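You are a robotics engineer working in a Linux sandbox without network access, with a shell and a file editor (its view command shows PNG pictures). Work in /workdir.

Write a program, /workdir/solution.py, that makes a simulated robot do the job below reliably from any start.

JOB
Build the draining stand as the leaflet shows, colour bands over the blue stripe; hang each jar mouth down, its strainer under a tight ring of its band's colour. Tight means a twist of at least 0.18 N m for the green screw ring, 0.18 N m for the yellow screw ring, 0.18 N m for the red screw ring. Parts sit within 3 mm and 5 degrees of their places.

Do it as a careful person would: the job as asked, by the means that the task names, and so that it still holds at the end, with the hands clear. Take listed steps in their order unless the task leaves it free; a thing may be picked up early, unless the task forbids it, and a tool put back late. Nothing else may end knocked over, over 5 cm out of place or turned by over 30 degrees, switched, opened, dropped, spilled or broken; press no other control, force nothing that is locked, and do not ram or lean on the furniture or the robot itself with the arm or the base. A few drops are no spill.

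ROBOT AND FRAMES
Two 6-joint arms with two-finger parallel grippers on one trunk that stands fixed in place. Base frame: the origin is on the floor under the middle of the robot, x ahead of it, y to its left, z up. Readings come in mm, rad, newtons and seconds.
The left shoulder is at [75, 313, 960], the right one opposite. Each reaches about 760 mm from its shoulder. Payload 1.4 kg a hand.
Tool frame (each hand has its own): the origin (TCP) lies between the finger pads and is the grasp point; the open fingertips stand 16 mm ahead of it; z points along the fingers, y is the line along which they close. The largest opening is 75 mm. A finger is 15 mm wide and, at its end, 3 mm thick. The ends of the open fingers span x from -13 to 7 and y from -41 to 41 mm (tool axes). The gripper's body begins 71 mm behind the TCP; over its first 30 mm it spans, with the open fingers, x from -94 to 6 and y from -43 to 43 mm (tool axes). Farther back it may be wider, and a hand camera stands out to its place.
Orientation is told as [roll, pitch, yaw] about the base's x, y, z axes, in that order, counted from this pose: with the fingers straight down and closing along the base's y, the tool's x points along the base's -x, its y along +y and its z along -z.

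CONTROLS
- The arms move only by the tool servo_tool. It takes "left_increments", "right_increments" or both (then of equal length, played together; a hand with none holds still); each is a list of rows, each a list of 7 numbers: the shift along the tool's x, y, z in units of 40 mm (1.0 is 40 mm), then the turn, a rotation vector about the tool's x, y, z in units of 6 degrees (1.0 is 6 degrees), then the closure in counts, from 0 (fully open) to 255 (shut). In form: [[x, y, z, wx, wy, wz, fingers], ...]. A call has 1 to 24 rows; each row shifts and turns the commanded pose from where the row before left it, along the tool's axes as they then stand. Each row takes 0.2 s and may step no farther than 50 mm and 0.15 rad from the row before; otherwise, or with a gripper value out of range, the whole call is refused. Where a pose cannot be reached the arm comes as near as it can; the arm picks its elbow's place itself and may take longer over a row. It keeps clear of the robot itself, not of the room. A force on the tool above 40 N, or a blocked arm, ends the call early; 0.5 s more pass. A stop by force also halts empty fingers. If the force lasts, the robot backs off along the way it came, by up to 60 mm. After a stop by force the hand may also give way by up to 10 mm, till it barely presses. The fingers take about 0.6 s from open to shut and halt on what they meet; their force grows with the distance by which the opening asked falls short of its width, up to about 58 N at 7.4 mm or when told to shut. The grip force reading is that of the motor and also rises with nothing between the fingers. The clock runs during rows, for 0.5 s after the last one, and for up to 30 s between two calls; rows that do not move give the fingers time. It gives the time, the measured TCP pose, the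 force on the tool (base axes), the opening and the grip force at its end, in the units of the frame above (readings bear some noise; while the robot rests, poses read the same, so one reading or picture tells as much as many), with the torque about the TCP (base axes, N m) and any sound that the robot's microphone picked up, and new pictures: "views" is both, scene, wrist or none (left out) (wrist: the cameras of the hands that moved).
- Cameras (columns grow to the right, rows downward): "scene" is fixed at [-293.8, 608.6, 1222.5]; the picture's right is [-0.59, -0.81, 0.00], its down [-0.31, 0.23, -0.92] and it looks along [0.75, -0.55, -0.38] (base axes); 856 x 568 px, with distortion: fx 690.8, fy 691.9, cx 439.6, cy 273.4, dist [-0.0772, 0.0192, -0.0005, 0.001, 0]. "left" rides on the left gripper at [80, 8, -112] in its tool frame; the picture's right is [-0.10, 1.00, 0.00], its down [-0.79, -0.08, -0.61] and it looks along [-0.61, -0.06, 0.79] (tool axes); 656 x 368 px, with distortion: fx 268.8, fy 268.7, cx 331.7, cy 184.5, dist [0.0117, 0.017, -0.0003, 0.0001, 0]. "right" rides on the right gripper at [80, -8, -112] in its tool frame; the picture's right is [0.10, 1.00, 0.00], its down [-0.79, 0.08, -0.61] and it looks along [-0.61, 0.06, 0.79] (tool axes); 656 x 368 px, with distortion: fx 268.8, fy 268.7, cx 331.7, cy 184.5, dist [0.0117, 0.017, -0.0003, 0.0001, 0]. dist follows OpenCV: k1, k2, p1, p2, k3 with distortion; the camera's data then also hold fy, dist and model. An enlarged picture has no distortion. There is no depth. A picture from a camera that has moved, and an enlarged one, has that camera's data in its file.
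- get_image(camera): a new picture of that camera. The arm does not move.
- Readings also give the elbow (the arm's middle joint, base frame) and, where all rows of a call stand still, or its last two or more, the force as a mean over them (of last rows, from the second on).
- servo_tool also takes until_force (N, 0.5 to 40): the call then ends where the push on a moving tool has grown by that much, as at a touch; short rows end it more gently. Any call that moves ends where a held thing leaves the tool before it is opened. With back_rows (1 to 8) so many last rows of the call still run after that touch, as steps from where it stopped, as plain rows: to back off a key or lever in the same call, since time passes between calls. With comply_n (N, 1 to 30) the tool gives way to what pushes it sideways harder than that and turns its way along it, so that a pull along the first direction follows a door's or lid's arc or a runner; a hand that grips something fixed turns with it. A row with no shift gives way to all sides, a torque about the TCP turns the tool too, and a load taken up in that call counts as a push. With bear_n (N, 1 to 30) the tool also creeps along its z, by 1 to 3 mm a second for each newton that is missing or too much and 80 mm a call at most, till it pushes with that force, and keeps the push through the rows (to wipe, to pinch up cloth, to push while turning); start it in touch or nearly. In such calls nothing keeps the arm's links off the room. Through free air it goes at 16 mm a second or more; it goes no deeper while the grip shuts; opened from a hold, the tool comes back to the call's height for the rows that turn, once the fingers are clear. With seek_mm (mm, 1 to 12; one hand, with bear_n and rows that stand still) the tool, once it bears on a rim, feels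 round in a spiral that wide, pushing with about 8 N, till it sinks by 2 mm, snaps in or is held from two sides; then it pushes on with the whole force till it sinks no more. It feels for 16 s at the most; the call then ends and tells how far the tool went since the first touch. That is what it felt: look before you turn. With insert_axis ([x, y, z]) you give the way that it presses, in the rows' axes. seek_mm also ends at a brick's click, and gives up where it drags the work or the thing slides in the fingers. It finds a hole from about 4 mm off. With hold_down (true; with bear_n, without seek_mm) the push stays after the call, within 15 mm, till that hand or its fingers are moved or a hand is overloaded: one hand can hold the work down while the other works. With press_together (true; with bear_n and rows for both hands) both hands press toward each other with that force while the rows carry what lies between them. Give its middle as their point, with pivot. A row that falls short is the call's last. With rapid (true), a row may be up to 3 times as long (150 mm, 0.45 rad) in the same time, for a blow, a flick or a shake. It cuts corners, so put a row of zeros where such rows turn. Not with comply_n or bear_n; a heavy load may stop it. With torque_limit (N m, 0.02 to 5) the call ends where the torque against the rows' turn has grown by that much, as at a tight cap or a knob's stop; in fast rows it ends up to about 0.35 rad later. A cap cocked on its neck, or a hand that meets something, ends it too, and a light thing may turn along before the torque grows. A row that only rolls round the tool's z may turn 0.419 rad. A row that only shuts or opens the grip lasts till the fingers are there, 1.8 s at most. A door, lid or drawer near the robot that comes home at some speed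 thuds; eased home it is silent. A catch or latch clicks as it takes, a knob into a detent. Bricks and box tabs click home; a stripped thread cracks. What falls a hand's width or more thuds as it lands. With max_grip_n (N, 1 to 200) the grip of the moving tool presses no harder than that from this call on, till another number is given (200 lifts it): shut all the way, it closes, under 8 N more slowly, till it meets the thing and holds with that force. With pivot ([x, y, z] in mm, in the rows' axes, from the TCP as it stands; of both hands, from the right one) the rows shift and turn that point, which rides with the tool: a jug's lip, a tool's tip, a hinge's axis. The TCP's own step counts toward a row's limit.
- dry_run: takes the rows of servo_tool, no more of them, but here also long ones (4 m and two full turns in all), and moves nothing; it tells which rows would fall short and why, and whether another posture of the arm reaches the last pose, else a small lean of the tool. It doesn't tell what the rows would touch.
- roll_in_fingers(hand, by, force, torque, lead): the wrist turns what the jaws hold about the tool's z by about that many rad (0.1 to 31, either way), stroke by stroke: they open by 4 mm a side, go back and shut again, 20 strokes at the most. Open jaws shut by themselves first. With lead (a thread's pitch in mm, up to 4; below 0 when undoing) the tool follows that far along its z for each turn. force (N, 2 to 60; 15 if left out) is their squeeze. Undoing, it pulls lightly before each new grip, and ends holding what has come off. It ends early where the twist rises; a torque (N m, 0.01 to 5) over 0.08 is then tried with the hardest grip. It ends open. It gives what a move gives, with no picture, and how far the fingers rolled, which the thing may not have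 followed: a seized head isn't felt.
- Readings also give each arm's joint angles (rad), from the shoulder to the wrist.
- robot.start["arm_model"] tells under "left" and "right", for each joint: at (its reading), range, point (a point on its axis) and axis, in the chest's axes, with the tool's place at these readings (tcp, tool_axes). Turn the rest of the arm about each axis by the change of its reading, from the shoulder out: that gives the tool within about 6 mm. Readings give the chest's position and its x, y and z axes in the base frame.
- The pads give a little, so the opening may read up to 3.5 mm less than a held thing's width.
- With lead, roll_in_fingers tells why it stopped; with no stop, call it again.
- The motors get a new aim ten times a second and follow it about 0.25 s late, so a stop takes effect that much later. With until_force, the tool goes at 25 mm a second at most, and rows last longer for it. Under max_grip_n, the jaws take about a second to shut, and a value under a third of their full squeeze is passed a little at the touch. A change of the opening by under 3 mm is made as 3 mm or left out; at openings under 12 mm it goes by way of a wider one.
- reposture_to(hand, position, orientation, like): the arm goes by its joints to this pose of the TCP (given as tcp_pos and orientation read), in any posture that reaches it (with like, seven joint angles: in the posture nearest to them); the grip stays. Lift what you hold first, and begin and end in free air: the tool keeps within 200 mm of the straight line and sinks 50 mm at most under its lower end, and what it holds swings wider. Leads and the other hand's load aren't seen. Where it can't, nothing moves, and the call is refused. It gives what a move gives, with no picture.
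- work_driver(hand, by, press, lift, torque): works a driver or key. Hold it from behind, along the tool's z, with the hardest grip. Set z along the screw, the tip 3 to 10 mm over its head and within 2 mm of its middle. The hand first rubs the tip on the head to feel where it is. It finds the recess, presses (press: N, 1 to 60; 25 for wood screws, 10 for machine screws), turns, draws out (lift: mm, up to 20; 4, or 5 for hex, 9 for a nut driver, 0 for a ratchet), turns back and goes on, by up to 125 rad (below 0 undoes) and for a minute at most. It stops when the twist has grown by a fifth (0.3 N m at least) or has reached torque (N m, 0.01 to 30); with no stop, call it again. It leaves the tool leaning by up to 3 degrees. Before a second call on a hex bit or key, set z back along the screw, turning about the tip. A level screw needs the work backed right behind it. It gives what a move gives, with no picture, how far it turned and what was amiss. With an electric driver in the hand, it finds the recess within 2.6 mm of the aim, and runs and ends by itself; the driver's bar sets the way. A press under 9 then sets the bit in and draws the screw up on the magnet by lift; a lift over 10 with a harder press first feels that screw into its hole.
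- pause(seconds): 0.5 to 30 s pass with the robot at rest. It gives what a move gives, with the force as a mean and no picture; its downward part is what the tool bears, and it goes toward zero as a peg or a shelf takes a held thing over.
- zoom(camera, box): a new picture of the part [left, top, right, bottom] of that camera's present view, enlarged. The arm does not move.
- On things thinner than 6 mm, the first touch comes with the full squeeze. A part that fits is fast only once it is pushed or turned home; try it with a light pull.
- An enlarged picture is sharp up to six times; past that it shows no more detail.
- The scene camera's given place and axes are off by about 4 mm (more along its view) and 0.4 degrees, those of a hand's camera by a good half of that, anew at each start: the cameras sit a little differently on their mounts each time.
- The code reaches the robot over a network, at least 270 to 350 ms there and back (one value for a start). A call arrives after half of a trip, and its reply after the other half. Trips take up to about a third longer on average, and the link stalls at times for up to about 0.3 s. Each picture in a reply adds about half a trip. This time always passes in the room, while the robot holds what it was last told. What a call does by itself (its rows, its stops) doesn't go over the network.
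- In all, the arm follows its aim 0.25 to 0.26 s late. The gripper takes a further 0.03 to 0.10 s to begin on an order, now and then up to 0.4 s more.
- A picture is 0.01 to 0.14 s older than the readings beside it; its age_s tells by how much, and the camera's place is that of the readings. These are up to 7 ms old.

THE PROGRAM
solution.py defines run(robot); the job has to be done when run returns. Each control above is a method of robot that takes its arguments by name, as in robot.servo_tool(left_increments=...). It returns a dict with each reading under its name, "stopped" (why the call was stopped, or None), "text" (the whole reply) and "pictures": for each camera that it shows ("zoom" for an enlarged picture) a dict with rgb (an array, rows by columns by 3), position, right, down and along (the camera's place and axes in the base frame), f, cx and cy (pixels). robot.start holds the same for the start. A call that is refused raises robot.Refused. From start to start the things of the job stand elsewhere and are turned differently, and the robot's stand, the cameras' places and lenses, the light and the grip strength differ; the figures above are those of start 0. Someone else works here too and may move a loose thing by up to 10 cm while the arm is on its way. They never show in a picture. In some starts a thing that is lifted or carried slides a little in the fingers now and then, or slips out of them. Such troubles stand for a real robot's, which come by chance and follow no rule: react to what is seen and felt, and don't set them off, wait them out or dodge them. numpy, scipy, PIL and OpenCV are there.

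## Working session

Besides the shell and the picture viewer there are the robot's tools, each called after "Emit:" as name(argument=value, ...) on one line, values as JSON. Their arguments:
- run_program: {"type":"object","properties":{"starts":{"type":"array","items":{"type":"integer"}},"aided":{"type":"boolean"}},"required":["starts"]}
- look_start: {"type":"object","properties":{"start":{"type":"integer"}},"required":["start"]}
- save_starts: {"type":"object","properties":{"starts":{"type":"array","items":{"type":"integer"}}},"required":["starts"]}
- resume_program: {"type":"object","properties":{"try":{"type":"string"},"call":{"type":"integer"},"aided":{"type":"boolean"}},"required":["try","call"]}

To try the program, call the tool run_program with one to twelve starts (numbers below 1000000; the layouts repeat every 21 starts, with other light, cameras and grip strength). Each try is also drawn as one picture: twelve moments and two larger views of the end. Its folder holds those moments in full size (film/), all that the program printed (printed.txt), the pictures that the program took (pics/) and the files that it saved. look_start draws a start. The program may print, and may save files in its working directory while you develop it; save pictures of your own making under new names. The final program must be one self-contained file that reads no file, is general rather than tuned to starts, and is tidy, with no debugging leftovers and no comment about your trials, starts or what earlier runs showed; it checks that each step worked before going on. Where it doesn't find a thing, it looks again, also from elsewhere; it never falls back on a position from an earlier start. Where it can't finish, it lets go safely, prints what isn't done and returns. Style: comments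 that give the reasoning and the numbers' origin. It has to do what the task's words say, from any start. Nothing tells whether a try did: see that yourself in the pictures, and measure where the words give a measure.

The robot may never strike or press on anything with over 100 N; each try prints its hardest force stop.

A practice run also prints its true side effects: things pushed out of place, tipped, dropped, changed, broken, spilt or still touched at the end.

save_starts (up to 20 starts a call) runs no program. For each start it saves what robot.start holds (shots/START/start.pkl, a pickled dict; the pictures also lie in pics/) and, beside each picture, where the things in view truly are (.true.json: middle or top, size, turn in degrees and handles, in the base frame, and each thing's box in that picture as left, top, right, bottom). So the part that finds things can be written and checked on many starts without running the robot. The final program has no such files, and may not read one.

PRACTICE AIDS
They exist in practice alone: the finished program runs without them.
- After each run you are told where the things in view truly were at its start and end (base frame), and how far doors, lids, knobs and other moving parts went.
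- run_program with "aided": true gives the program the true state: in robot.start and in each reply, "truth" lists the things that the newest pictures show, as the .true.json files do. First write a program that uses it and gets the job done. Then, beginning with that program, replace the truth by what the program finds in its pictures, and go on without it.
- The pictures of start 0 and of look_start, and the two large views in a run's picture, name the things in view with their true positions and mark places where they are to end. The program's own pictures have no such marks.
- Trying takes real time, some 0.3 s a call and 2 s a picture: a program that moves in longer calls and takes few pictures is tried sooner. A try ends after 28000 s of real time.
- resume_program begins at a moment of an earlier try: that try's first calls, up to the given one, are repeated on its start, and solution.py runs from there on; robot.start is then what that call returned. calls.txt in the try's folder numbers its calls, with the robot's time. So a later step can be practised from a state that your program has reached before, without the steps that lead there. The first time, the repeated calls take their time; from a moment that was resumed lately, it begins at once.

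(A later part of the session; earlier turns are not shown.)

Emit:
run_program(starts=[112,114,116,118,119,120,121,122,123,124,108,105])

```text
start 112: the program ran to its end; ended at 1820 s after 1081 calls; force stops 0; side effects: none; picture: runs/030_start112/film.png
truly, at the start (base frame, mm): drip dish middle [491.0, 71.0, 746.0], turned -91.0 degrees; holed bar middle [460.0, 505.0, 765.0], turned -1.0 degrees; stand leg middle [547.0, 392.0, 785.0], turned -91.0 degrees; stand leg middle [546.0, 332.0, 785.0], turned -91.0 degrees; sprouting jar middle [610.0, 43.0, 786.0], turned 123.0 degrees; mesh strainer middle [310.0, -226.0, 751.0], turned 119.0 degrees; sprouting jar middle [647.0, -204.0, 762.0], turned 86.0 degrees; mesh strainer middle [368.0, -4.0, 741.0], turned 161.0 degrees; sprouting jar middle [494.0, -175.0, 796.0], turned 142.0 degrees; mesh strainer middle [408.0, -399.0, 748.0], turned -96.0 degrees; green screw ring middle [379.0, 262.0, 743.0], turned -41.0 degrees; yellow screw ring middle [357.0, 397.0, 753.0], turned -91.0 degrees; red screw ring middle [447.0, 395.0, 753.0], turned -91.0 degrees; draining stand parts board middle [435.0, -256.0, 740.0], turned -91.0 degrees; draining stand parts board middle [458.0, 425.0, 748.0], turned -91.0 degrees
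truly, at the end (base frame, mm): drip dish middle [491.0, 71.0, 746.0], turned -91.0 degrees; holed bar middle [491.0, 71.0, 811.0], turned -91.0 degrees; stand leg middle [488.0, -52.0, 780.0], turned -91.0 degrees; stand leg middle [494.0, 195.0, 780.0], turned -91.0 degrees; sprouting jar middle [493.0, 144.0, 848.0], turned -65.0 degrees; mesh strainer middle [492.0, 70.0, 801.0], turned 92.0 degrees; sprouting jar middle [492.0, 70.0, 848.0], turned 9.0 degrees; mesh strainer middle [491.0, -4.0, 801.0], turned 14.0 degrees; sprouting jar middle [491.0, -4.0, 848.0], turned 104.0 degrees; mesh strainer middle [494.0, 144.0, 801.0], turned 59.0 degrees; green screw ring middle [493.0, 144.0, 800.0], turned -31.0 degrees; yellow screw ring middle [492.0, 70.0, 800.0], turned 3.0 degrees; red screw ring middle [491.0, -4.0, 800.0], turned -6.0 degrees; draining stand parts board middle [458.0, 425.0, 748.0], turned -91.0 degrees; draining stand parts board middle [435.0, -256.0, 740.0], turned -91.0 degrees
The stand is built and all three jars hang in it.

start 114: the program ran to its end; ended at 2168 s after 1374 calls; force stops 0; side effects: none; picture: runs/030_start114/film.png
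truly, at the start (base frame, mm): drip dish middle [490.0, 140.0, 746.0], turned -90.0 degrees; holed bar middle [456.0, 565.0, 765.0], turned 6.0 degrees; stand leg middle [557.0, 464.0, 785.0], turned -84.0 degrees; stand leg middle [563.0, 405.0, 785.0], turned -84.0 degrees; sprouting jar middle [535.0, -85.0, 796.0], turned -44.0 degrees; mesh strainer middle [621.0, -81.0, 751.0], turned 19.0 degrees; sprouting jar middle [373.0, -33.0, 796.0], turned -175.0 degrees; mesh strainer middle [320.0, 153.0, 741.0], turned -40.0 degrees; sprouting jar middle [409.0, -348.0, 762.0], turned 0.0 degrees; mesh strainer middle [314.0, 72.0, 741.0], turned 89.0 degrees; green screw ring middle [604.0, 184.0, 743.0], turned 40.0 degrees; yellow screw ring middle [368.0, 445.0, 753.0], turned -84.0 degrees; red screw ring middle [457.0, 454.0, 753.0], turned -84.0 degrees; draining stand parts board middle [464.0, 485.0, 748.0], turned -84.0 degrees; draining stand parts board middle [493.0, -154.0, 740.0], turned -91.0 degrees; napkin middle [631.0, -443.0, 757.0], its own corners [[739.0, -446.0, 741.0], [641.0, -408.0, 735.0], [521.0, -418.0, 736.0], [611.0, -502.0, 736.0]], 16% lying open
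truly, at the end (base frame, mm): drip dish middle [490.0, 140.0, 746.0], turned -90.0 degrees; holed bar middle [491.0, 140.0, 811.0], turned -90.0 degrees; stand leg middle [491.0, 16.0, 780.0], turned -90.0 degrees; stand leg middle [491.0, 264.0, 780.0], turned -90.0 degrees; sprouting jar middle [491.0, 214.0, 848.0], turned 156.0 degrees; mesh strainer middle [491.0, 214.0, 801.0], turned 152.0 degrees; sprouting jar middle [492.0, 140.0, 848.0], turned -34.0 degrees; mesh strainer middle [492.0, 66.0, 801.0], turned -50.0 degrees; sprouting jar middle [491.0, 66.0, 848.0], turned -84.0 degrees; mesh strainer middle [492.0, 140.0, 801.0], turned 48.0 degrees; green screw ring middle [491.0, 214.0, 800.0], turned -118.0 degrees; yellow screw ring middle [492.0, 140.0, 800.0], turned -18.0 degrees; red screw ring middle [491.0, 66.0, 800.0], turned 8.0 degrees; draining stand parts board middle [456.0, 479.0, 748.0], turned -79.0 degrees
build_stand: the leg isn't where it was
build_stand: the bar isn't where it was
hang_jar: the ring isn't where it was
hang_jar: the capped jar doesn't go in
The stand is built and all three jars hang in it.

start 116: the program ran to its end; ended at 1733 s after 1111 calls; force stops 0; side effects: none; picture: runs/030_start116/film.png
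truly, at the start (base frame, mm): drip dish middle [483.0, 49.0, 746.0], turned -83.0 degrees; holed bar middle [455.0, 466.0, 765.0], turned -2.0 degrees; stand leg middle [540.0, 352.0, 785.0], turned -92.0 degrees; stand leg middle [538.0, 292.0, 785.0], turned -92.0 degrees; sprouting jar middle [611.0, -70.0, 786.0], turned 12.0 degrees; mesh strainer middle [406.0, -442.0, 748.0], turned 134.0 degrees; sprouting jar middle [527.0, -316.0, 796.0], turned -34.0 degrees; mesh strainer middle [465.0, -216.0, 751.0], turned 162.0 degrees; sprouting jar middle [323.0, -186.0, 796.0], turned 17.0 degrees; mesh strainer middle [320.0, -256.0, 751.0], turned -80.0 degrees; green screw ring middle [363.0, 282.0, 753.0], turned -114.0 degrees; yellow screw ring middle [350.0, 360.0, 753.0], turned -92.0 degrees; red screw ring middle [440.0, 356.0, 753.0], turned -92.0 degrees; draining stand parts board middle [460.0, -294.0, 740.0], turned -86.0 degrees; draining stand parts board middle [452.0, 386.0, 748.0], turned -92.0 degrees
truly, at the end (base frame, mm): drip dish middle [483.0, 49.0, 746.0], turned -83.0 degrees; holed bar middle [484.0, 49.0, 811.0], turned -83.0 degrees; stand leg middle [500.0, -74.0, 780.0], turned -83.0 degrees; stand leg middle [468.0, 172.0, 780.0], turned -82.0 degrees; sprouting jar middle [473.0, 122.0, 848.0], turned 26.0 degrees; mesh strainer middle [474.0, 122.0, 801.0], turned -37.0 degrees; sprouting jar middle [485.0, 48.0, 848.0], turned 142.0 degrees; mesh strainer middle [495.0, -25.0, 801.0], turned 80.0 degrees; sprouting jar middle [495.0, -25.0, 848.0], turned 23.0 degrees; mesh strainer middle [485.0, 48.0, 801.0], turned 20.0 degrees; green screw ring middle [473.0, 122.0, 800.0], turned -36.0 degrees; yellow screw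 ring middle [485.0, 48.0, 800.0], turned 55.0 degrees; red screw ring middle [495.0, -25.0, 800.0], turned 138.0 degrees; draining stand parts board middle [452.0, 386.0, 748.0], turned -92.0 degrees; draining stand parts board middle [460.0, -294.0, 740.0], turned -86.0 degrees
hang_jar: stopped in row 9 (right hand): the held thing left the tool; the commanded pose is now the measured one
hang_jar: the ring isn't where it was
The stand is built and all three jars hang in it.

start 118: the program ran to its end; ended at 1569 s after 986 calls; force stops 0; side effects: none; picture: runs/030_start118/film.png
truly, at the start (base frame, mm): drip dish middle [492.0, 85.0, 746.0], turned -91.0 degrees; holed bar middle [450.0, 485.0, 765.0], turned 7.0 degrees; stand leg middle [553.0, 387.0, 785.0], turned -83.0 degrees; stand leg middle [560.0, 328.0, 785.0], turned -83.0 degrees; sprouting jar middle [666.0, -142.0, 763.0], turned 92.0 degrees; mesh strainer middle [387.0, 144.0, 741.0], turned 55.0 degrees; sprouting jar middle [407.0, -239.0, 796.0], turned 132.0 degrees; mesh strainer middle [339.0, -34.0, 741.0], turned 66.0 degrees; sprouting jar middle [597.0, 1.0, 786.0], turned -5.0 degrees; mesh strainer middle [423.0, -386.0, 749.0], turned -72.0 degrees; green screw ring middle [418.0, 275.0, 753.0], turned 98.0 degrees; yellow screw ring middle [364.0, 364.0, 753.0], turned -83.0 degrees; red screw ring middle [453.0, 375.0, 753.0], turned -83.0 degrees; draining stand parts board middle [459.0, 406.0, 748.0], turned -83.0 degrees; draining stand parts board middle [461.0, -240.0, 740.0], turned -84.0 degrees
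truly, at the end (base frame, mm): drip dish middle [492.0, 85.0, 746.0], turned -91.0 degrees; holed bar middle [492.0, 84.0, 811.0], turned -91.0 degrees; stand leg middle [495.0, 209.0, 780.0], turned -91.0 degrees; stand leg middle [491.0, -39.0, 780.0], turned -91.0 degrees; sprouting jar middle [493.0, 83.0, 848.0], turned -10.0 degrees; mesh strainer middle [493.0, 83.0, 801.0], turned 112.0 degrees; sprouting jar middle [491.0, 9.0, 848.0], turned -41.0 degrees; mesh strainer middle [492.0, 9.0, 801.0], turned 126.0 degrees; sprouting jar middle [492.0, 158.0, 848.0], turned 121.0 degrees; mesh strainer middle [493.0, 158.0, 801.0], turned 133.0 degrees; green screw ring middle [492.0, 158.0, 800.0], turned 42.0 degrees; yellow screw ring middle [493.0, 83.0, 800.0], turned 20.0 degrees; red screw ring middle [491.0, 9.0, 800.0], turned -95.0 degrees; draining stand parts board middle [460.0, 406.0, 748.0], turned -83.0 degrees; draining stand parts board middle [461.0, -240.0, 740.0], turned -84.0 degrees
hang_jar: the strainer has moved
hang_jar: the strainer is out of reach
The stand is built and all three jars hang in it.

start 119: the program ran to its end; ended at 1707 s after 1054 calls; force stops 0; side effects: none; picture: runs/030_start119/film.png
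truly, at the start (base frame, mm): drip dish middle [540.0, 40.0, 746.0], turned -90.0 degrees; holed bar middle [525.0, 433.0, 765.0], turned -5.0 degrees; stand leg middle [606.0, 316.0, 785.0], turned -95.0 degrees; stand leg middle [601.0, 256.0, 785.0], turned -95.0 degrees; sprouting jar middle [656.0, -223.0, 796.0], turned 176.0 degrees; mesh strainer middle [650.0, -86.0, 741.0], turned 123.0 degrees; sprouting jar middle [441.0, -450.0, 790.0], turned -51.0 degrees; mesh strainer middle [367.0, -198.0, 751.0], turned -109.0 degrees; sprouting jar middle [744.0, -335.0, 762.0], turned 93.0 degrees; mesh strainer middle [434.0, -348.0, 751.0], turned -175.0 degrees; green screw ring middle [438.0, -72.0, 743.0], turned 50.0 degrees; yellow screw ring middle [416.0, 331.0, 753.0], turned -95.0 degrees; red screw ring middle [506.0, 324.0, 753.0], turned -95.0 degrees; draining stand parts board middle [512.0, -275.0, 740.0], turned -86.0 degrees; draining stand parts board middle [518.0, 353.0, 748.0], turned -95.0 degrees
truly, at the end (base frame, mm): drip dish middle [540.0, 40.0, 746.0], turned -90.0 degrees; holed bar middle [541.0, 40.0, 811.0], turned -90.0 degrees; stand leg middle [540.0, -84.0, 780.0], turned -90.0 degrees; stand leg middle [540.0, 164.0, 780.0], turned -90.0 degrees; sprouting jar middle [542.0, 39.0, 848.0], turned -94.0 degrees; mesh strainer middle [541.0, 112.0, 801.0], turned -33.0 degrees; sprouting jar middle [542.0, -35.0, 848.0], turned 40.0 degrees; mesh strainer middle [542.0, -35.0, 801.0], turned -69.0 degrees; sprouting jar middle [541.0, 113.0, 848.0], turned -94.0 degrees; mesh strainer middle [542.0, 39.0, 801.0], turned -16.0 degrees; green screw ring middle [541.0, 113.0, 800.0], turned 125.0 degrees; yellow screw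 ring middle [542.0, 39.0, 800.0], turned 97.0 degrees; red screw ring middle [542.0, -35.0, 800.0], turned 109.0 degrees; draining stand parts board middle [519.0, 353.0, 748.0], turned -95.0 degrees
The stand is built and all three jars hang in it.

start 120: the program ran to its end; ended at 1601 s after 1010 calls; force stops 0; side effects: none; picture: runs/030_start120/film.png
truly, at the start (base frame, mm): drip dish middle [511.0, 174.0, 746.0], turned -84.0 degrees; holed bar middle [502.0, 610.0, 765.0], turned 10.0 degrees; stand leg middle [609.0, 516.0, 785.0], turned -80.0 degrees; stand leg middle [619.0, 457.0, 785.0], turned -80.0 degrees; sprouting jar middle [662.0, 263.0, 786.0], turned -33.0 degrees; mesh strainer middle [381.0, 148.0, 741.0], turned 109.0 degrees; sprouting jar middle [388.0, -252.0, 796.0], turned -138.0 degrees; mesh strainer middle [383.0, -79.0, 747.0], turned 9.0 degrees; sprouting jar middle [562.0, -363.0, 762.0], turned -178.0 degrees; mesh strainer middle [566.0, -225.0, 751.0], turned -175.0 degrees; green screw ring middle [393.0, 250.0, 743.0], turned 149.0 degrees; yellow screw ring middle [421.0, 485.0, 753.0], turned -80.0 degrees; red screw ring middle [510.0, 500.0, 753.0], turned -80.0 degrees; draining stand parts board middle [515.0, 531.0, 748.0], turned -80.0 degrees; draining stand parts board middle [537.0, -157.0, 740.0], turned -95.0 degrees
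truly, at the end (base frame, mm): drip dish middle [511.0, 174.0, 746.0], turned -84.0 degrees; holed bar middle [511.0, 174.0, 811.0], turned -84.0 degrees; stand leg middle [524.0, 51.0, 780.0], turned -84.0 degrees; stand leg middle [498.0, 298.0, 780.0], turned -84.0 degrees; sprouting jar middle [504.0, 248.0, 848.0], turned 129.0 degrees; mesh strainer middle [519.0, 100.0, 801.0], turned -23.0 degrees; sprouting jar middle [512.0, 173.0, 848.0], turned 162.0 degrees; mesh strainer middle [504.0, 248.0, 801.0], turned -154.0 degrees; sprouting jar middle [519.0, 99.0, 848.0], turned 149.0 degrees; mesh strainer middle [513.0, 173.0, 801.0], turned -6.0 degrees; green screw ring middle [504.0, 248.0, 800.0], turned 6.0 degrees; yellow screw ring middle [512.0, 173.0, 800.0], turned 21.0 degrees; red screw ring middle [519.0, 99.0, 800.0], turned -45.0 degrees; draining stand parts board middle [515.0, 531.0, 748.0], turned -80.0 degrees
The stand is built and all three jars hang in it.

start 121: the program ran to its end; ended at 1611 s after 1018 calls; force stops 0; side effects: none; picture: runs/030_start121/film.png
truly, at the start (base frame, mm): drip dish middle [443.0, 38.0, 746.0], turned -101.0 degrees; holed bar middle [427.0, 449.0, 765.0], turned -12.0 degrees; stand leg middle [493.0, 323.0, 785.0], turned -102.0 degrees; stand leg middle [481.0, 264.0, 785.0], turned -102.0 degrees; sprouting jar middle [248.0, -53.0, 786.0], turned 55.0 degrees; mesh strainer middle [526.0, -354.0, 751.0], turned -55.0 degrees; sprouting jar middle [495.0, -270.0, 796.0], turned -90.0 degrees; mesh strainer middle [268.0, -130.0, 749.0], turned -24.0 degrees; sprouting jar middle [391.0, -451.0, 786.0], turned 30.0 degrees; mesh strainer middle [569.0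, -154.0, 748.0], turned 132.0 degrees; green screw ring middle [260.0, 269.0, 753.0], turned 127.0 degrees; yellow screw ring middle [307.0, 361.0, 753.0], turned -102.0 degrees; red screw ring middle [395.0, 343.0, 753.0], turned -102.0 degrees; napkin middle [581.0, -544.0, 757.0], its own corners [[689.0, -546.0, 741.0], [591.0, -508.0, 735.0], [471.0, -518.0, 736.0], [560.0, -602.0, 736.0]], 16% lying open; draining stand parts board middle [410.0, -270.0, 740.0], turned -90.0 degrees; draining stand parts board middle [411.0, 370.0, 748.0], turned -102.0 degrees
truly, at the end (base frame, mm): drip dish middle [443.0, 38.0, 746.0], turned -101.0 degrees; holed bar middle [444.0, 38.0, 811.0], turned -101.0 degrees; stand leg middle [420.0, -84.0, 780.0], turned -101.0 degrees; stand leg middle [467.0, 160.0, 780.0], turned -101.0 degrees; sprouting jar middle [458.0, 111.0, 848.0], turned -61.0 degrees; mesh strainer middle [432.0, -35.0, 801.0], turned -105.0 degrees; sprouting jar middle [445.0, 38.0, 848.0], turned -73.0 degrees; mesh strainer middle [446.0, 38.0, 801.0], turned -177.0 degrees; sprouting jar middle [431.0, -35.0, 848.0], turned 76.0 degrees; mesh strainer middle [458.0, 111.0, 801.0], turned 86.0 degrees; green screw ring middle [458.0, 111.0, 800.0], turned 130.0 degrees; yellow screw ring middle [445.0, 38.0, 800.0], turned 24.0 degrees; red screw ring middle [431.0, -35.0, 800.0], turned 30.0 degrees; draining stand parts board middle [411.0, 370.0, 748.0], turned -102.0 degrees; draining stand parts board middle [410.0, -270.0, 740.0], turned -90.0 degrees
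The stand is built and all three jars hang in it.

start 122: the program ran to its end; ended at 980 s after 610 calls; force stops 0; side effects: none; picture: runs/030_start122/film.png
truly, at the start (base frame, mm): drip dish middle [527.0, 44.0, 746.0], turned -86.0 degrees; holed bar middle [535.0, 455.0, 765.0], turned -9.0 degrees; stand leg middle [607.0, 333.0, 785.0], turned -99.0 degrees; stand leg middle [598.0, 273.0, 785.0], turned -99.0 degrees; sprouting jar middle [643.0, 53.0, 786.0], turned 70.0 degrees; mesh strainer middle [586.0, -170.0, 751.0], turned -22.0 degrees; sprouting jar middle [381.0, -160.0, 796.0], turned 142.0 degrees; mesh strainer middle [418.0, -283.0, 751.0], turned 29.0 degrees; sprouting jar middle [743.0, -246.0, 762.0], turned 95.0 degrees; mesh strainer middle [420.0, 40.0, 741.0], turned -121.0 degrees; green screw ring middle [381.0, 296.0, 753.0], turned 72.0 degrees; yellow screw ring middle [419.0, 361.0, 753.0], turned -99.0 degrees; red screw ring middle [508.0, 348.0, 753.0], turned -99.0 degrees; draining stand parts board middle [523.0, -269.0, 740.0], turned -89.0 degrees; draining stand parts board middle [523.0, 376.0, 748.0], turned -99.0 degrees; napkin middle [682.0, -543.0, 757.0], its own corners [[789.0, -546.0, 741.0], [691.0, -508.0, 735.0], [571.0, -518.0, 736.0], [661.0, -602.0, 736.0]], 16% lying open
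truly, at the end (base frame, mm): drip dish middle [527.0, 44.0, 746.0], turned -86.0 degrees; holed bar middle [528.0, 43.0, 811.0], turned -86.0 degrees; stand leg middle [535.0, -80.0, 780.0], turned -86.0 degrees; stand leg middle [519.0, 167.0, 780.0], turned -86.0 degrees; sprouting jar middle [643.0, 53.0, 786.0], turned 70.0 degrees; mesh strainer middle [586.0, -170.0, 751.0], turned -22.0 degrees; sprouting jar middle [533.0, -31.0, 848.0], turned -107.0 degrees; mesh strainer middle [533.0, -31.0, 801.0], turned -6.0 degrees; sprouting jar middle [743.0, -246.0, 762.0], turned 95.0 degrees; mesh strainer middle [420.0, 40.0, 741.0], turned -121.0 degrees; green screw ring middle [381.0, 296.0, 753.0], turned 72.0 degrees; yellow screw ring middle [419.0, 361.0, 753.0], turned -99.0 degrees; red screw ring middle [533.0, -31.0, 800.0], turned -9.0 degrees; draining stand parts board middle [523.0, 376.0, 748.0], turned -99.0 degrees
hang_jar: there is no room to work on a jar
hang_jar: there is no room to work on a jar
hang_jar: there is no room to work on a jar
hang_jar: there is no room to work on a jar
hang_jar: there is no room to work on a jar
hang_jar: there is no room to work on a jar
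Not done: the green jar; the yellow jar

start 123: the program ran to its end; ended at 1606 s after 961 calls; force stops 0; side effects: none; picture: runs/030_start123/film.png
truly, at the start (base frame, mm): drip dish middle [488.0, 44.0, 746.0], turned -88.0 degrees; holed bar middle [484.0, 451.0, 765.0], turned -13.0 degrees; stand leg middle [547.0, 324.0, 785.0], turned -103.0 degrees; stand leg middle [533.0, 265.0, 785.0], turned -103.0 degrees; sprouting jar middle [611.0, -9.0, 786.0], turned -122.0 degrees; mesh strainer middle [536.0, -168.0, 751.0], turned -114.0 degrees; sprouting jar middle [411.0, -240.0, 796.0], turned 17.0 degrees; mesh strainer middle [312.0, -56.0, 741.0], turned 173.0 degrees; sprouting jar middle [426.0, -333.0, 796.0], turned -51.0 degrees; mesh strainer middle [356.0, -431.0, 751.0], turned 147.0 degrees; green screw ring middle [331.0, 43.0, 743.0], turned -113.0 degrees; yellow screw ring middle [362.0, 367.0, 753.0], turned -103.0 degrees; red screw ring middle [449.0, 347.0, 753.0], turned -103.0 degrees; draining stand parts board middle [471.0, -294.0, 740.0], turned -87.0 degrees; draining stand parts board middle [466.0, 373.0, 748.0], turned -103.0 degrees; draining stand leaflet middle [781.0, 56.0, 868.0], turned -85.0 degrees
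truly, at the end (base frame, mm): drip dish middle [487.0, 44.0, 746.0], turned -88.0 degrees; holed bar middle [488.0, 44.0, 811.0], turned -88.0 degrees; stand leg middle [491.0, -80.0, 780.0], turned -88.0 degrees; stand leg middle [483.0, 168.0, 780.0], turned -88.0 degrees; sprouting jar middle [485.0, 118.0, 848.0], turned 169.0 degrees; mesh strainer middle [485.0, 117.0, 801.0], turned -113.0 degrees; sprouting jar middle [488.0, 43.0, 848.0], turned 27.0 degrees; mesh strainer middle [492.0, -31.0, 801.0], turned 153.0 degrees; sprouting jar middle [491.0, -31.0, 848.0], turned 118.0 degrees; mesh strainer middle [489.0, 43.0, 801.0], turned 86.0 degrees; green screw ring middle [485.0, 118.0, 800.0], turned -47.0 degrees; yellow screw ring middle [488.0, 43.0, 800.0], turned 39.0 degrees; red screw ring middle [491.0, -31.0, 800.0], turned -25.0 degrees; draining stand parts board middle [466.0, 373.0, 748.0], turned -103.0 degrees; draining stand parts board middle [471.0, -293.0, 740.0], turned -87.0 degrees
hang_jar: the jar isn't where it was
The stand is built and all three jars hang in it.

start 124: the program ran to its end; ended at 1130 s after 649 calls; force stops 0; side effects: none; picture: runs/030_start124/film.png
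truly, at the start (base frame, mm): drip dish middle [469.0, 142.0, 746.0], turned -83.0 degrees; holed bar middle [458.0, 544.0, 765.0], turned -2.0 degrees; stand leg middle [545.0, 431.0, 785.0], turned -92.0 degrees; stand leg middle [543.0, 371.0, 785.0], turned -92.0 degrees; sprouting jar middle [601.0, 5.0, 786.0], turned 147.0 degrees; mesh strainer middle [476.0, -265.0, 751.0], turned -179.0 degrees; sprouting jar middle [685.0, -167.0, 762.0], turned 97.0 degrees; mesh strainer middle [345.0, -44.0, 751.0], turned 47.0 degrees; sprouting jar middle [573.0, -270.0, 796.0], turned -94.0 degrees; mesh strainer middle [313.0, -234.0, 749.0], turned 75.0 degrees; green screw ring middle [320.0, 352.0, 753.0], turned 34.0 degrees; yellow screw ring middle [355.0, 437.0, 753.0], turned -92.0 degrees; red screw ring middle [445.0, 434.0, 753.0], turned -92.0 degrees; napkin middle [631.0, -444.0, 757.0], its own corners [[739.0, -446.0, 741.0], [641.0, -408.0, 735.0], [521.0, -418.0, 736.0], [610.0, -502.0, 736.0]], 16% lying open; draining stand parts board middle [455.0, 464.0, 748.0], turned -92.0 degrees; draining stand parts board middle [467.0, -162.0, 740.0], turned -89.0 degrees
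truly, at the end (base frame, mm): drip dish middle [469.0, 142.0, 746.0], turned -83.0 degrees; holed bar middle [470.0, 142.0, 811.0], turned -83.0 degrees; stand leg middle [485.0, 19.0, 780.0], turned -83.0 degrees; stand leg middle [454.0, 265.0, 780.0], turned -83.0 degrees; sprouting jar middle [601.0, 5.0, 786.0], turned 147.0 degrees; mesh strainer middle [481.0, 69.0, 801.0], turned 17.0 degrees; sprouting jar middle [418.0, -197.0, 772.0], turned 89.0 degrees; mesh strainer middle [345.0, -44.0, 751.0], turned 47.0 degrees; sprouting jar middle [480.0, 68.0, 848.0], turned -151.0 degrees; mesh strainer middle [312.0, -234.0, 749.0], turned 75.0 degrees; green screw ring middle [320.0, 352.0, 753.0], turned 34.0 degrees; yellow screw ring middle [355.0, 437.0, 753.0], turned -92.0 degrees; draining stand parts board middle [455.0, 464.0, 748.0], turned -92.0 degrees
hang_jar: the jar has slid in the fingers
hang_jar: there is no way to pass the jar on
hang_jar: there is no way to pass the jar on
hang_jar: there is no way to pass the jar on
hang_jar: there is no way to pass the jar on
hang_jar: there is no way to pass the jar on
hang_jar: there is no way to pass the jar on
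finish: the jar has slid in the fingers
Not done: the green jar; the yellow jar

start 108: the program ran to its end; ended at 1539 s after 948 calls; force stops 0; side effects: none; picture: runs/030_start108/film.png
truly, at the start (base frame, mm): drip dish middle [497.0, 35.0, 746.0], turned -89.0 degrees; holed bar middle [458.0, 458.0, 765.0], turned 1.0 degrees; stand leg middle [550.0, 350.0, 785.0], turned -89.0 degrees; stand leg middle [551.0, 290.0, 785.0], turned -89.0 degrees; sprouting jar middle [670.0, -147.0, 781.0], turned -87.0 degrees; mesh strainer middle [313.0, -134.0, 751.0], turned -162.0 degrees; sprouting jar middle [414.0, -181.0, 796.0], turned -110.0 degrees; mesh strainer middle [557.0, -333.0, 751.0], turned 102.0 degrees; sprouting jar middle [544.0, -446.0, 786.0], turned -117.0 degrees; mesh strainer middle [620.0, -284.0, 747.0], turned -79.0 degrees; green screw ring middle [377.0, 8.0, 743.0], turned 178.0 degrees; yellow screw ring middle [360.0, 346.0, 753.0], turned -89.0 degrees; red screw ring middle [450.0, 348.0, 753.0], turned -89.0 degrees; draining stand parts board middle [460.0, 378.0, 748.0], turned -89.0 degrees; draining stand parts board middle [459.0, -261.0, 740.0], turned -90.0 degrees; napkin middle [631.0, -544.0, 757.0], its own corners [[739.0, -546.0, 741.0], [641.0, -508.0, 735.0], [521.0, -518.0, 736.0], [610.0, -602.0, 736.0]], 16% lying open
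truly, at the end (base frame, mm): drip dish middle [497.0, 35.0, 746.0], turned -89.0 degrees; holed bar middle [498.0, 35.0, 811.0], turned -89.0 degrees; stand leg middle [500.0, -89.0, 780.0], turned -89.0 degrees; stand leg middle [495.0, 159.0, 780.0], turned -89.0 degrees; sprouting jar middle [497.0, 108.0, 848.0], turned 14.0 degrees; mesh strainer middle [501.0, -40.0, 801.0], turned -176.0 degrees; sprouting jar middle [501.0, -40.0, 848.0], turned -167.0 degrees; mesh strainer middle [500.0, 35.0, 801.0], turned 140.0 degrees; sprouting jar middle [500.0, 35.0, 848.0], turned 128.0 degrees; mesh strainer middle [497.0, 108.0, 801.0], turned 142.0 degrees; green screw ring middle [497.0, 108.0, 800.0], turned 120.0 degrees; yellow screw ring middle [500.0, 35.0, 800.0], turned 46.0 degrees; red screw ring middle [501.0, -40.0, 800.0], turned -19.0 degrees; draining stand parts board middle [460.0, 378.0, 748.0], turned -89.0 degrees; draining stand parts board middle [459.0, -261.0, 740.0], turned -90.0 degrees
The stand is built and all three jars hang in it.

start 105: the program ran to its end; ended at 1765 s after 1088 calls; force stops 0; side effects: none; picture: runs/030_start105/film.png
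truly, at the start (base frame, mm): drip dish middle [540.0, 90.0, 746.0], turned -90.0 degrees; holed bar middle [513.0, 490.0, 765.0], turned -2.0 degrees; stand leg middle [599.0, 377.0, 785.0], turned -92.0 degrees; stand leg middle [597.0, 317.0, 785.0], turned -92.0 degrees; sprouting jar middle [425.0, 72.0, 786.0], turned -129.0 degrees; mesh strainer middle [556.0, -284.0, 751.0], turned -175.0 degrees; sprouting jar middle [646.0, -256.0, 796.0], turned 46.0 degrees; mesh strainer middle [780.0, -371.0, 741.0], turned 47.0 degrees; sprouting jar middle [644.0, -43.0, 762.0], turned 4.0 degrees; mesh strainer middle [430.0, -221.0, 751.0], turned -97.0 degrees; green screw ring middle [341.0, 226.0, 743.0], turned -156.0 degrees; yellow screw ring middle [409.0, 383.0, 753.0], turned -92.0 degrees; red screw ring middle [499.0, 380.0, 753.0], turned -92.0 degrees; draining stand parts board middle [510.0, 410.0, 748.0], turned -92.0 degrees; draining stand parts board middle [508.0, -247.0, 740.0], turned -88.0 degrees
truly, at the end (base frame, mm): drip dish middle [540.0, 90.0, 746.0], turned -90.0 degrees; holed bar middle [539.0, 89.0, 811.0], turned -90.0 degrees; stand leg middle [540.0, -34.0, 780.0], turned 90.0 degrees; stand leg middle [540.0, 214.0, 780.0], turned -90.0 degrees; sprouting jar middle [539.0, 88.0, 848.0], turned 143.0 degrees; mesh strainer middle [539.0, 88.0, 801.0], turned 51.0 degrees; sprouting jar middle [538.0, 163.0, 848.0], turned -2.0 degrees; mesh strainer middle [539.0, 163.0, 801.0], turned 57.0 degrees; sprouting jar middle [539.0, 15.0, 848.0], turned 174.0 degrees; mesh strainer middle [540.0, 16.0, 801.0], turned 59.0 degrees; green screw ring middle [538.0, 163.0, 800.0], turned 19.0 degrees; yellow screw ring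 middle [539.0, 88.0, 800.0], turned -63.0 degrees; red screw ring middle [539.0, 15.0, 800.0], turned 39.0 degrees; draining stand parts board middle [510.0, 410.0, 748.0], turned -92.0 degrees
The stand is built and all three jars hang in it.
```

```bash
cd /workdir/runs/030_start122; ls; ls pics | wc -l; head -c 1500 calls.txt; echo; tail -n 5 calls.txt | cut -c1-300; cat pics/$(ls pics | grep zoom.json | head -1); cat printed.txt
```

```text
calls.txt
film
film.png
pics
printed.txt
solution.py
250
1 4.3 s servo_tool
2 5.4 s servo_tool
3 9.1 s servo_tool
4 10.2 s servo_tool
5 14.8 s servo_tool
6 15.8 s servo_tool
7 20.0 s servo_tool
8 23.7 s servo_tool
9 24.7 s servo_tool
10 28.7 s servo_tool
11 32.2 s servo_tool
12 33.2 s servo_tool
13 38.0 s servo_tool
14 42.2 s servo_tool
15 43.3 s servo_tool
16 48.6 s servo_tool
17 49.7 s servo_tool
18 53.5 s servo_tool
19 56.9 s servo_tool
20 57.9 s servo_tool
21 89.5 s servo_tool
22 93.4 s servo_tool
23 97.9 s servo_tool
24 99.2 s pause
25 99.5 s get_image
26 101.1 s pause
27 101.5 s zoom
28 103.1 s servo_tool
29 104.9 s servo_tool
30 106.2 s servo_tool
31 107.4 s servo_tool
32 108.7 s servo_tool
33 109.9 s servo_tool
34 111.2 s servo_tool
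35 113.8 s servo_tool
36 115.2 s pause
37 115.5 s get_image
38 118.2 s servo_tool
39 123.9 s servo_tool
40 125.3 s pause
41 125.6 s get_image
42 126.1 s get_image
43 127.8 s pause
44 128.1 s zoom
45 128.6 s zoom
46 130.5 s servo_tool
47 131.9 s pause
48 132.2 s zoom
49 132.7 s zoom
50 134.4 s servo_tool
51 135.5 s servo_tool
52 136.5 s servo_tool
53 137.6 s servo_tool
54 138.6 s servo_tool
55 139.7 s servo_tool
56 140.7 s servo_tool
57 141.8 s servo_tool
58 142.8 s servo_tool
59 144.0 s servo_tool
60 145.5 s servo_tool
61 147.3 s servo_tool
62 148.7 s pause
63 149.0 s get_image
64 149.5 s get_image
65 151.1 s pause
66 151.4 s zoom
67 151.9 s zoom
68 153.6 s servo_tool
69 158.9 s servo_tool
70 161.8 s servo_tool
71 163.1 s pause
72 163.4 s get_image
73 165.0 s pause
74 165.3 s zoom
75 167.2 s ser
606 965.5 s get_image
607 971.2 s servo_tool
608 975.1 s servo_tool
609 978.7 s servo_tool
610 979.8 s servo_tool
{"position": [485.4, 304.2, 942.8], "right": [0.2674, 0.9635, 0.0144], "down": [0.4513, -0.1385, 0.8816], "along": [0.8514, -0.2292, -0.4718], "f": 719.5, "cx": 333.9, "cy": 489.4, "age_s": 0.046}hang_jar: there is no room to work on a jar
hang_jar: there is no room to work on a jar
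hang_jar: there is no room to work on a jar
hang_jar: there is no room to work on a jar
hang_jar: there is no room to work on a jar
hang_jar: there is no room to work on a jar
Not done: the green jar; the yellow jar
```

View /workdir/runs/030_start122/film.png

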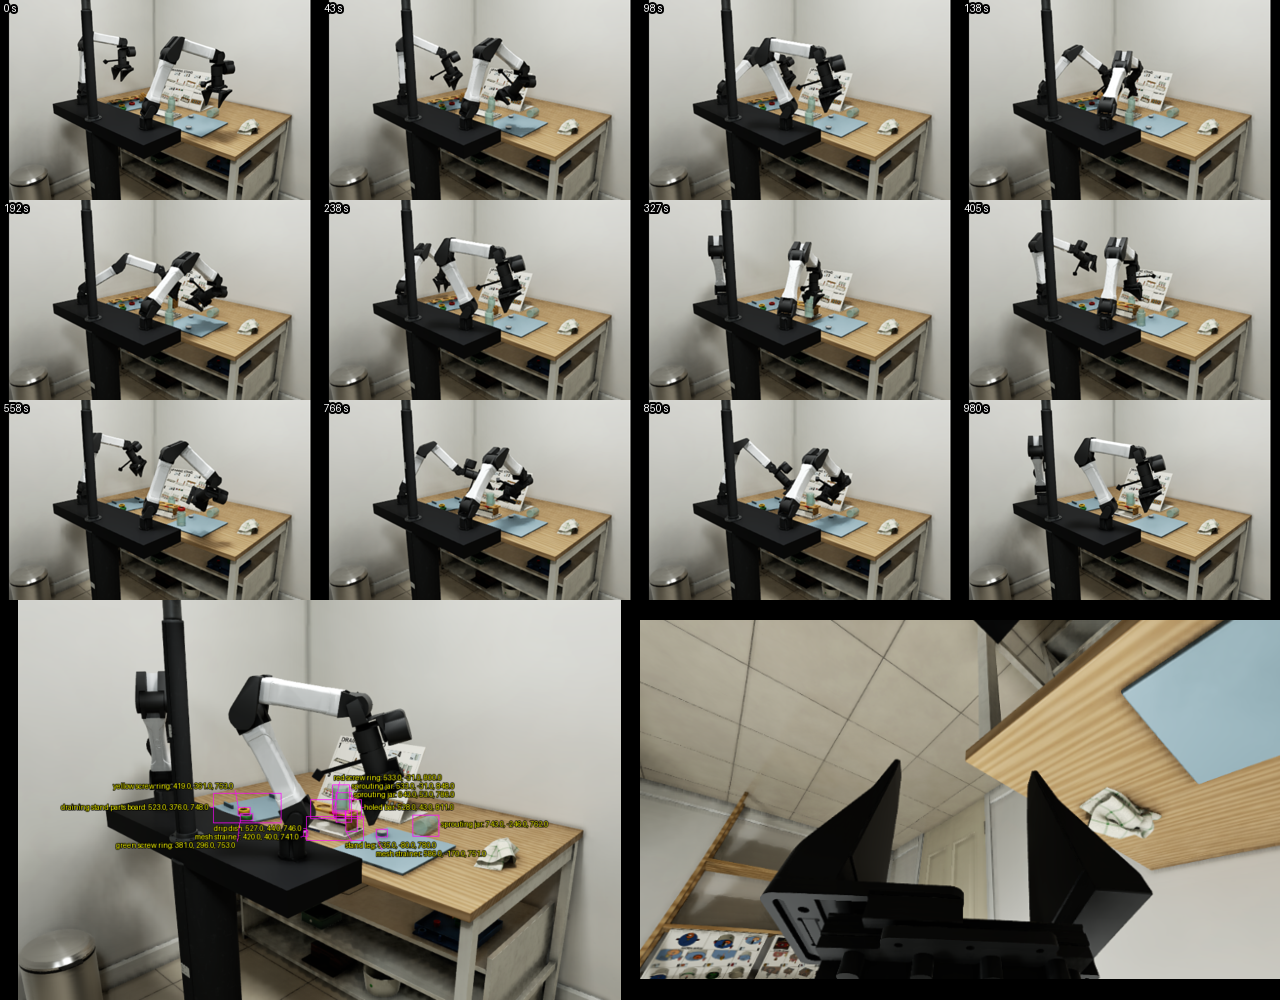

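```bash
cd /workdir; ls runs | tail -15; cat runs/030_start122/printed.txt | head -60; echo ------; cat runs/030_start124/printed.txt | head -60
```

```text
029_start42
029_start47
029_start62
030_start105
030_start108
030_start112
030_start114
030_start116
030_start118
030_start119
030_start120
030_start121
030_start122
030_start123
030_start124
hang_jar: there is no room to work on a jar
hang_jar: there is no room to work on a jar
hang_jar: there is no room to work on a jar
hang_jar: there is no room to work on a jar
hang_jar: there is no room to work on a jar
hang_jar: there is no room to work on a jar
Not done: the green jar; the yellow jar
------
hang_jar: the jar has slid in the fingers
hang_jar: there is no way to pass the jar on
hang_jar: there is no way to pass the jar on
hang_jar: there is no way to pass the jar on
hang_jar: there is no way to pass the jar on
hang_jar: there is no way to pass the jar on
hang_jar: there is no way to pass the jar on
finish: the jar has slid in the fingers
Not done: the green jar; the yellow jar
```

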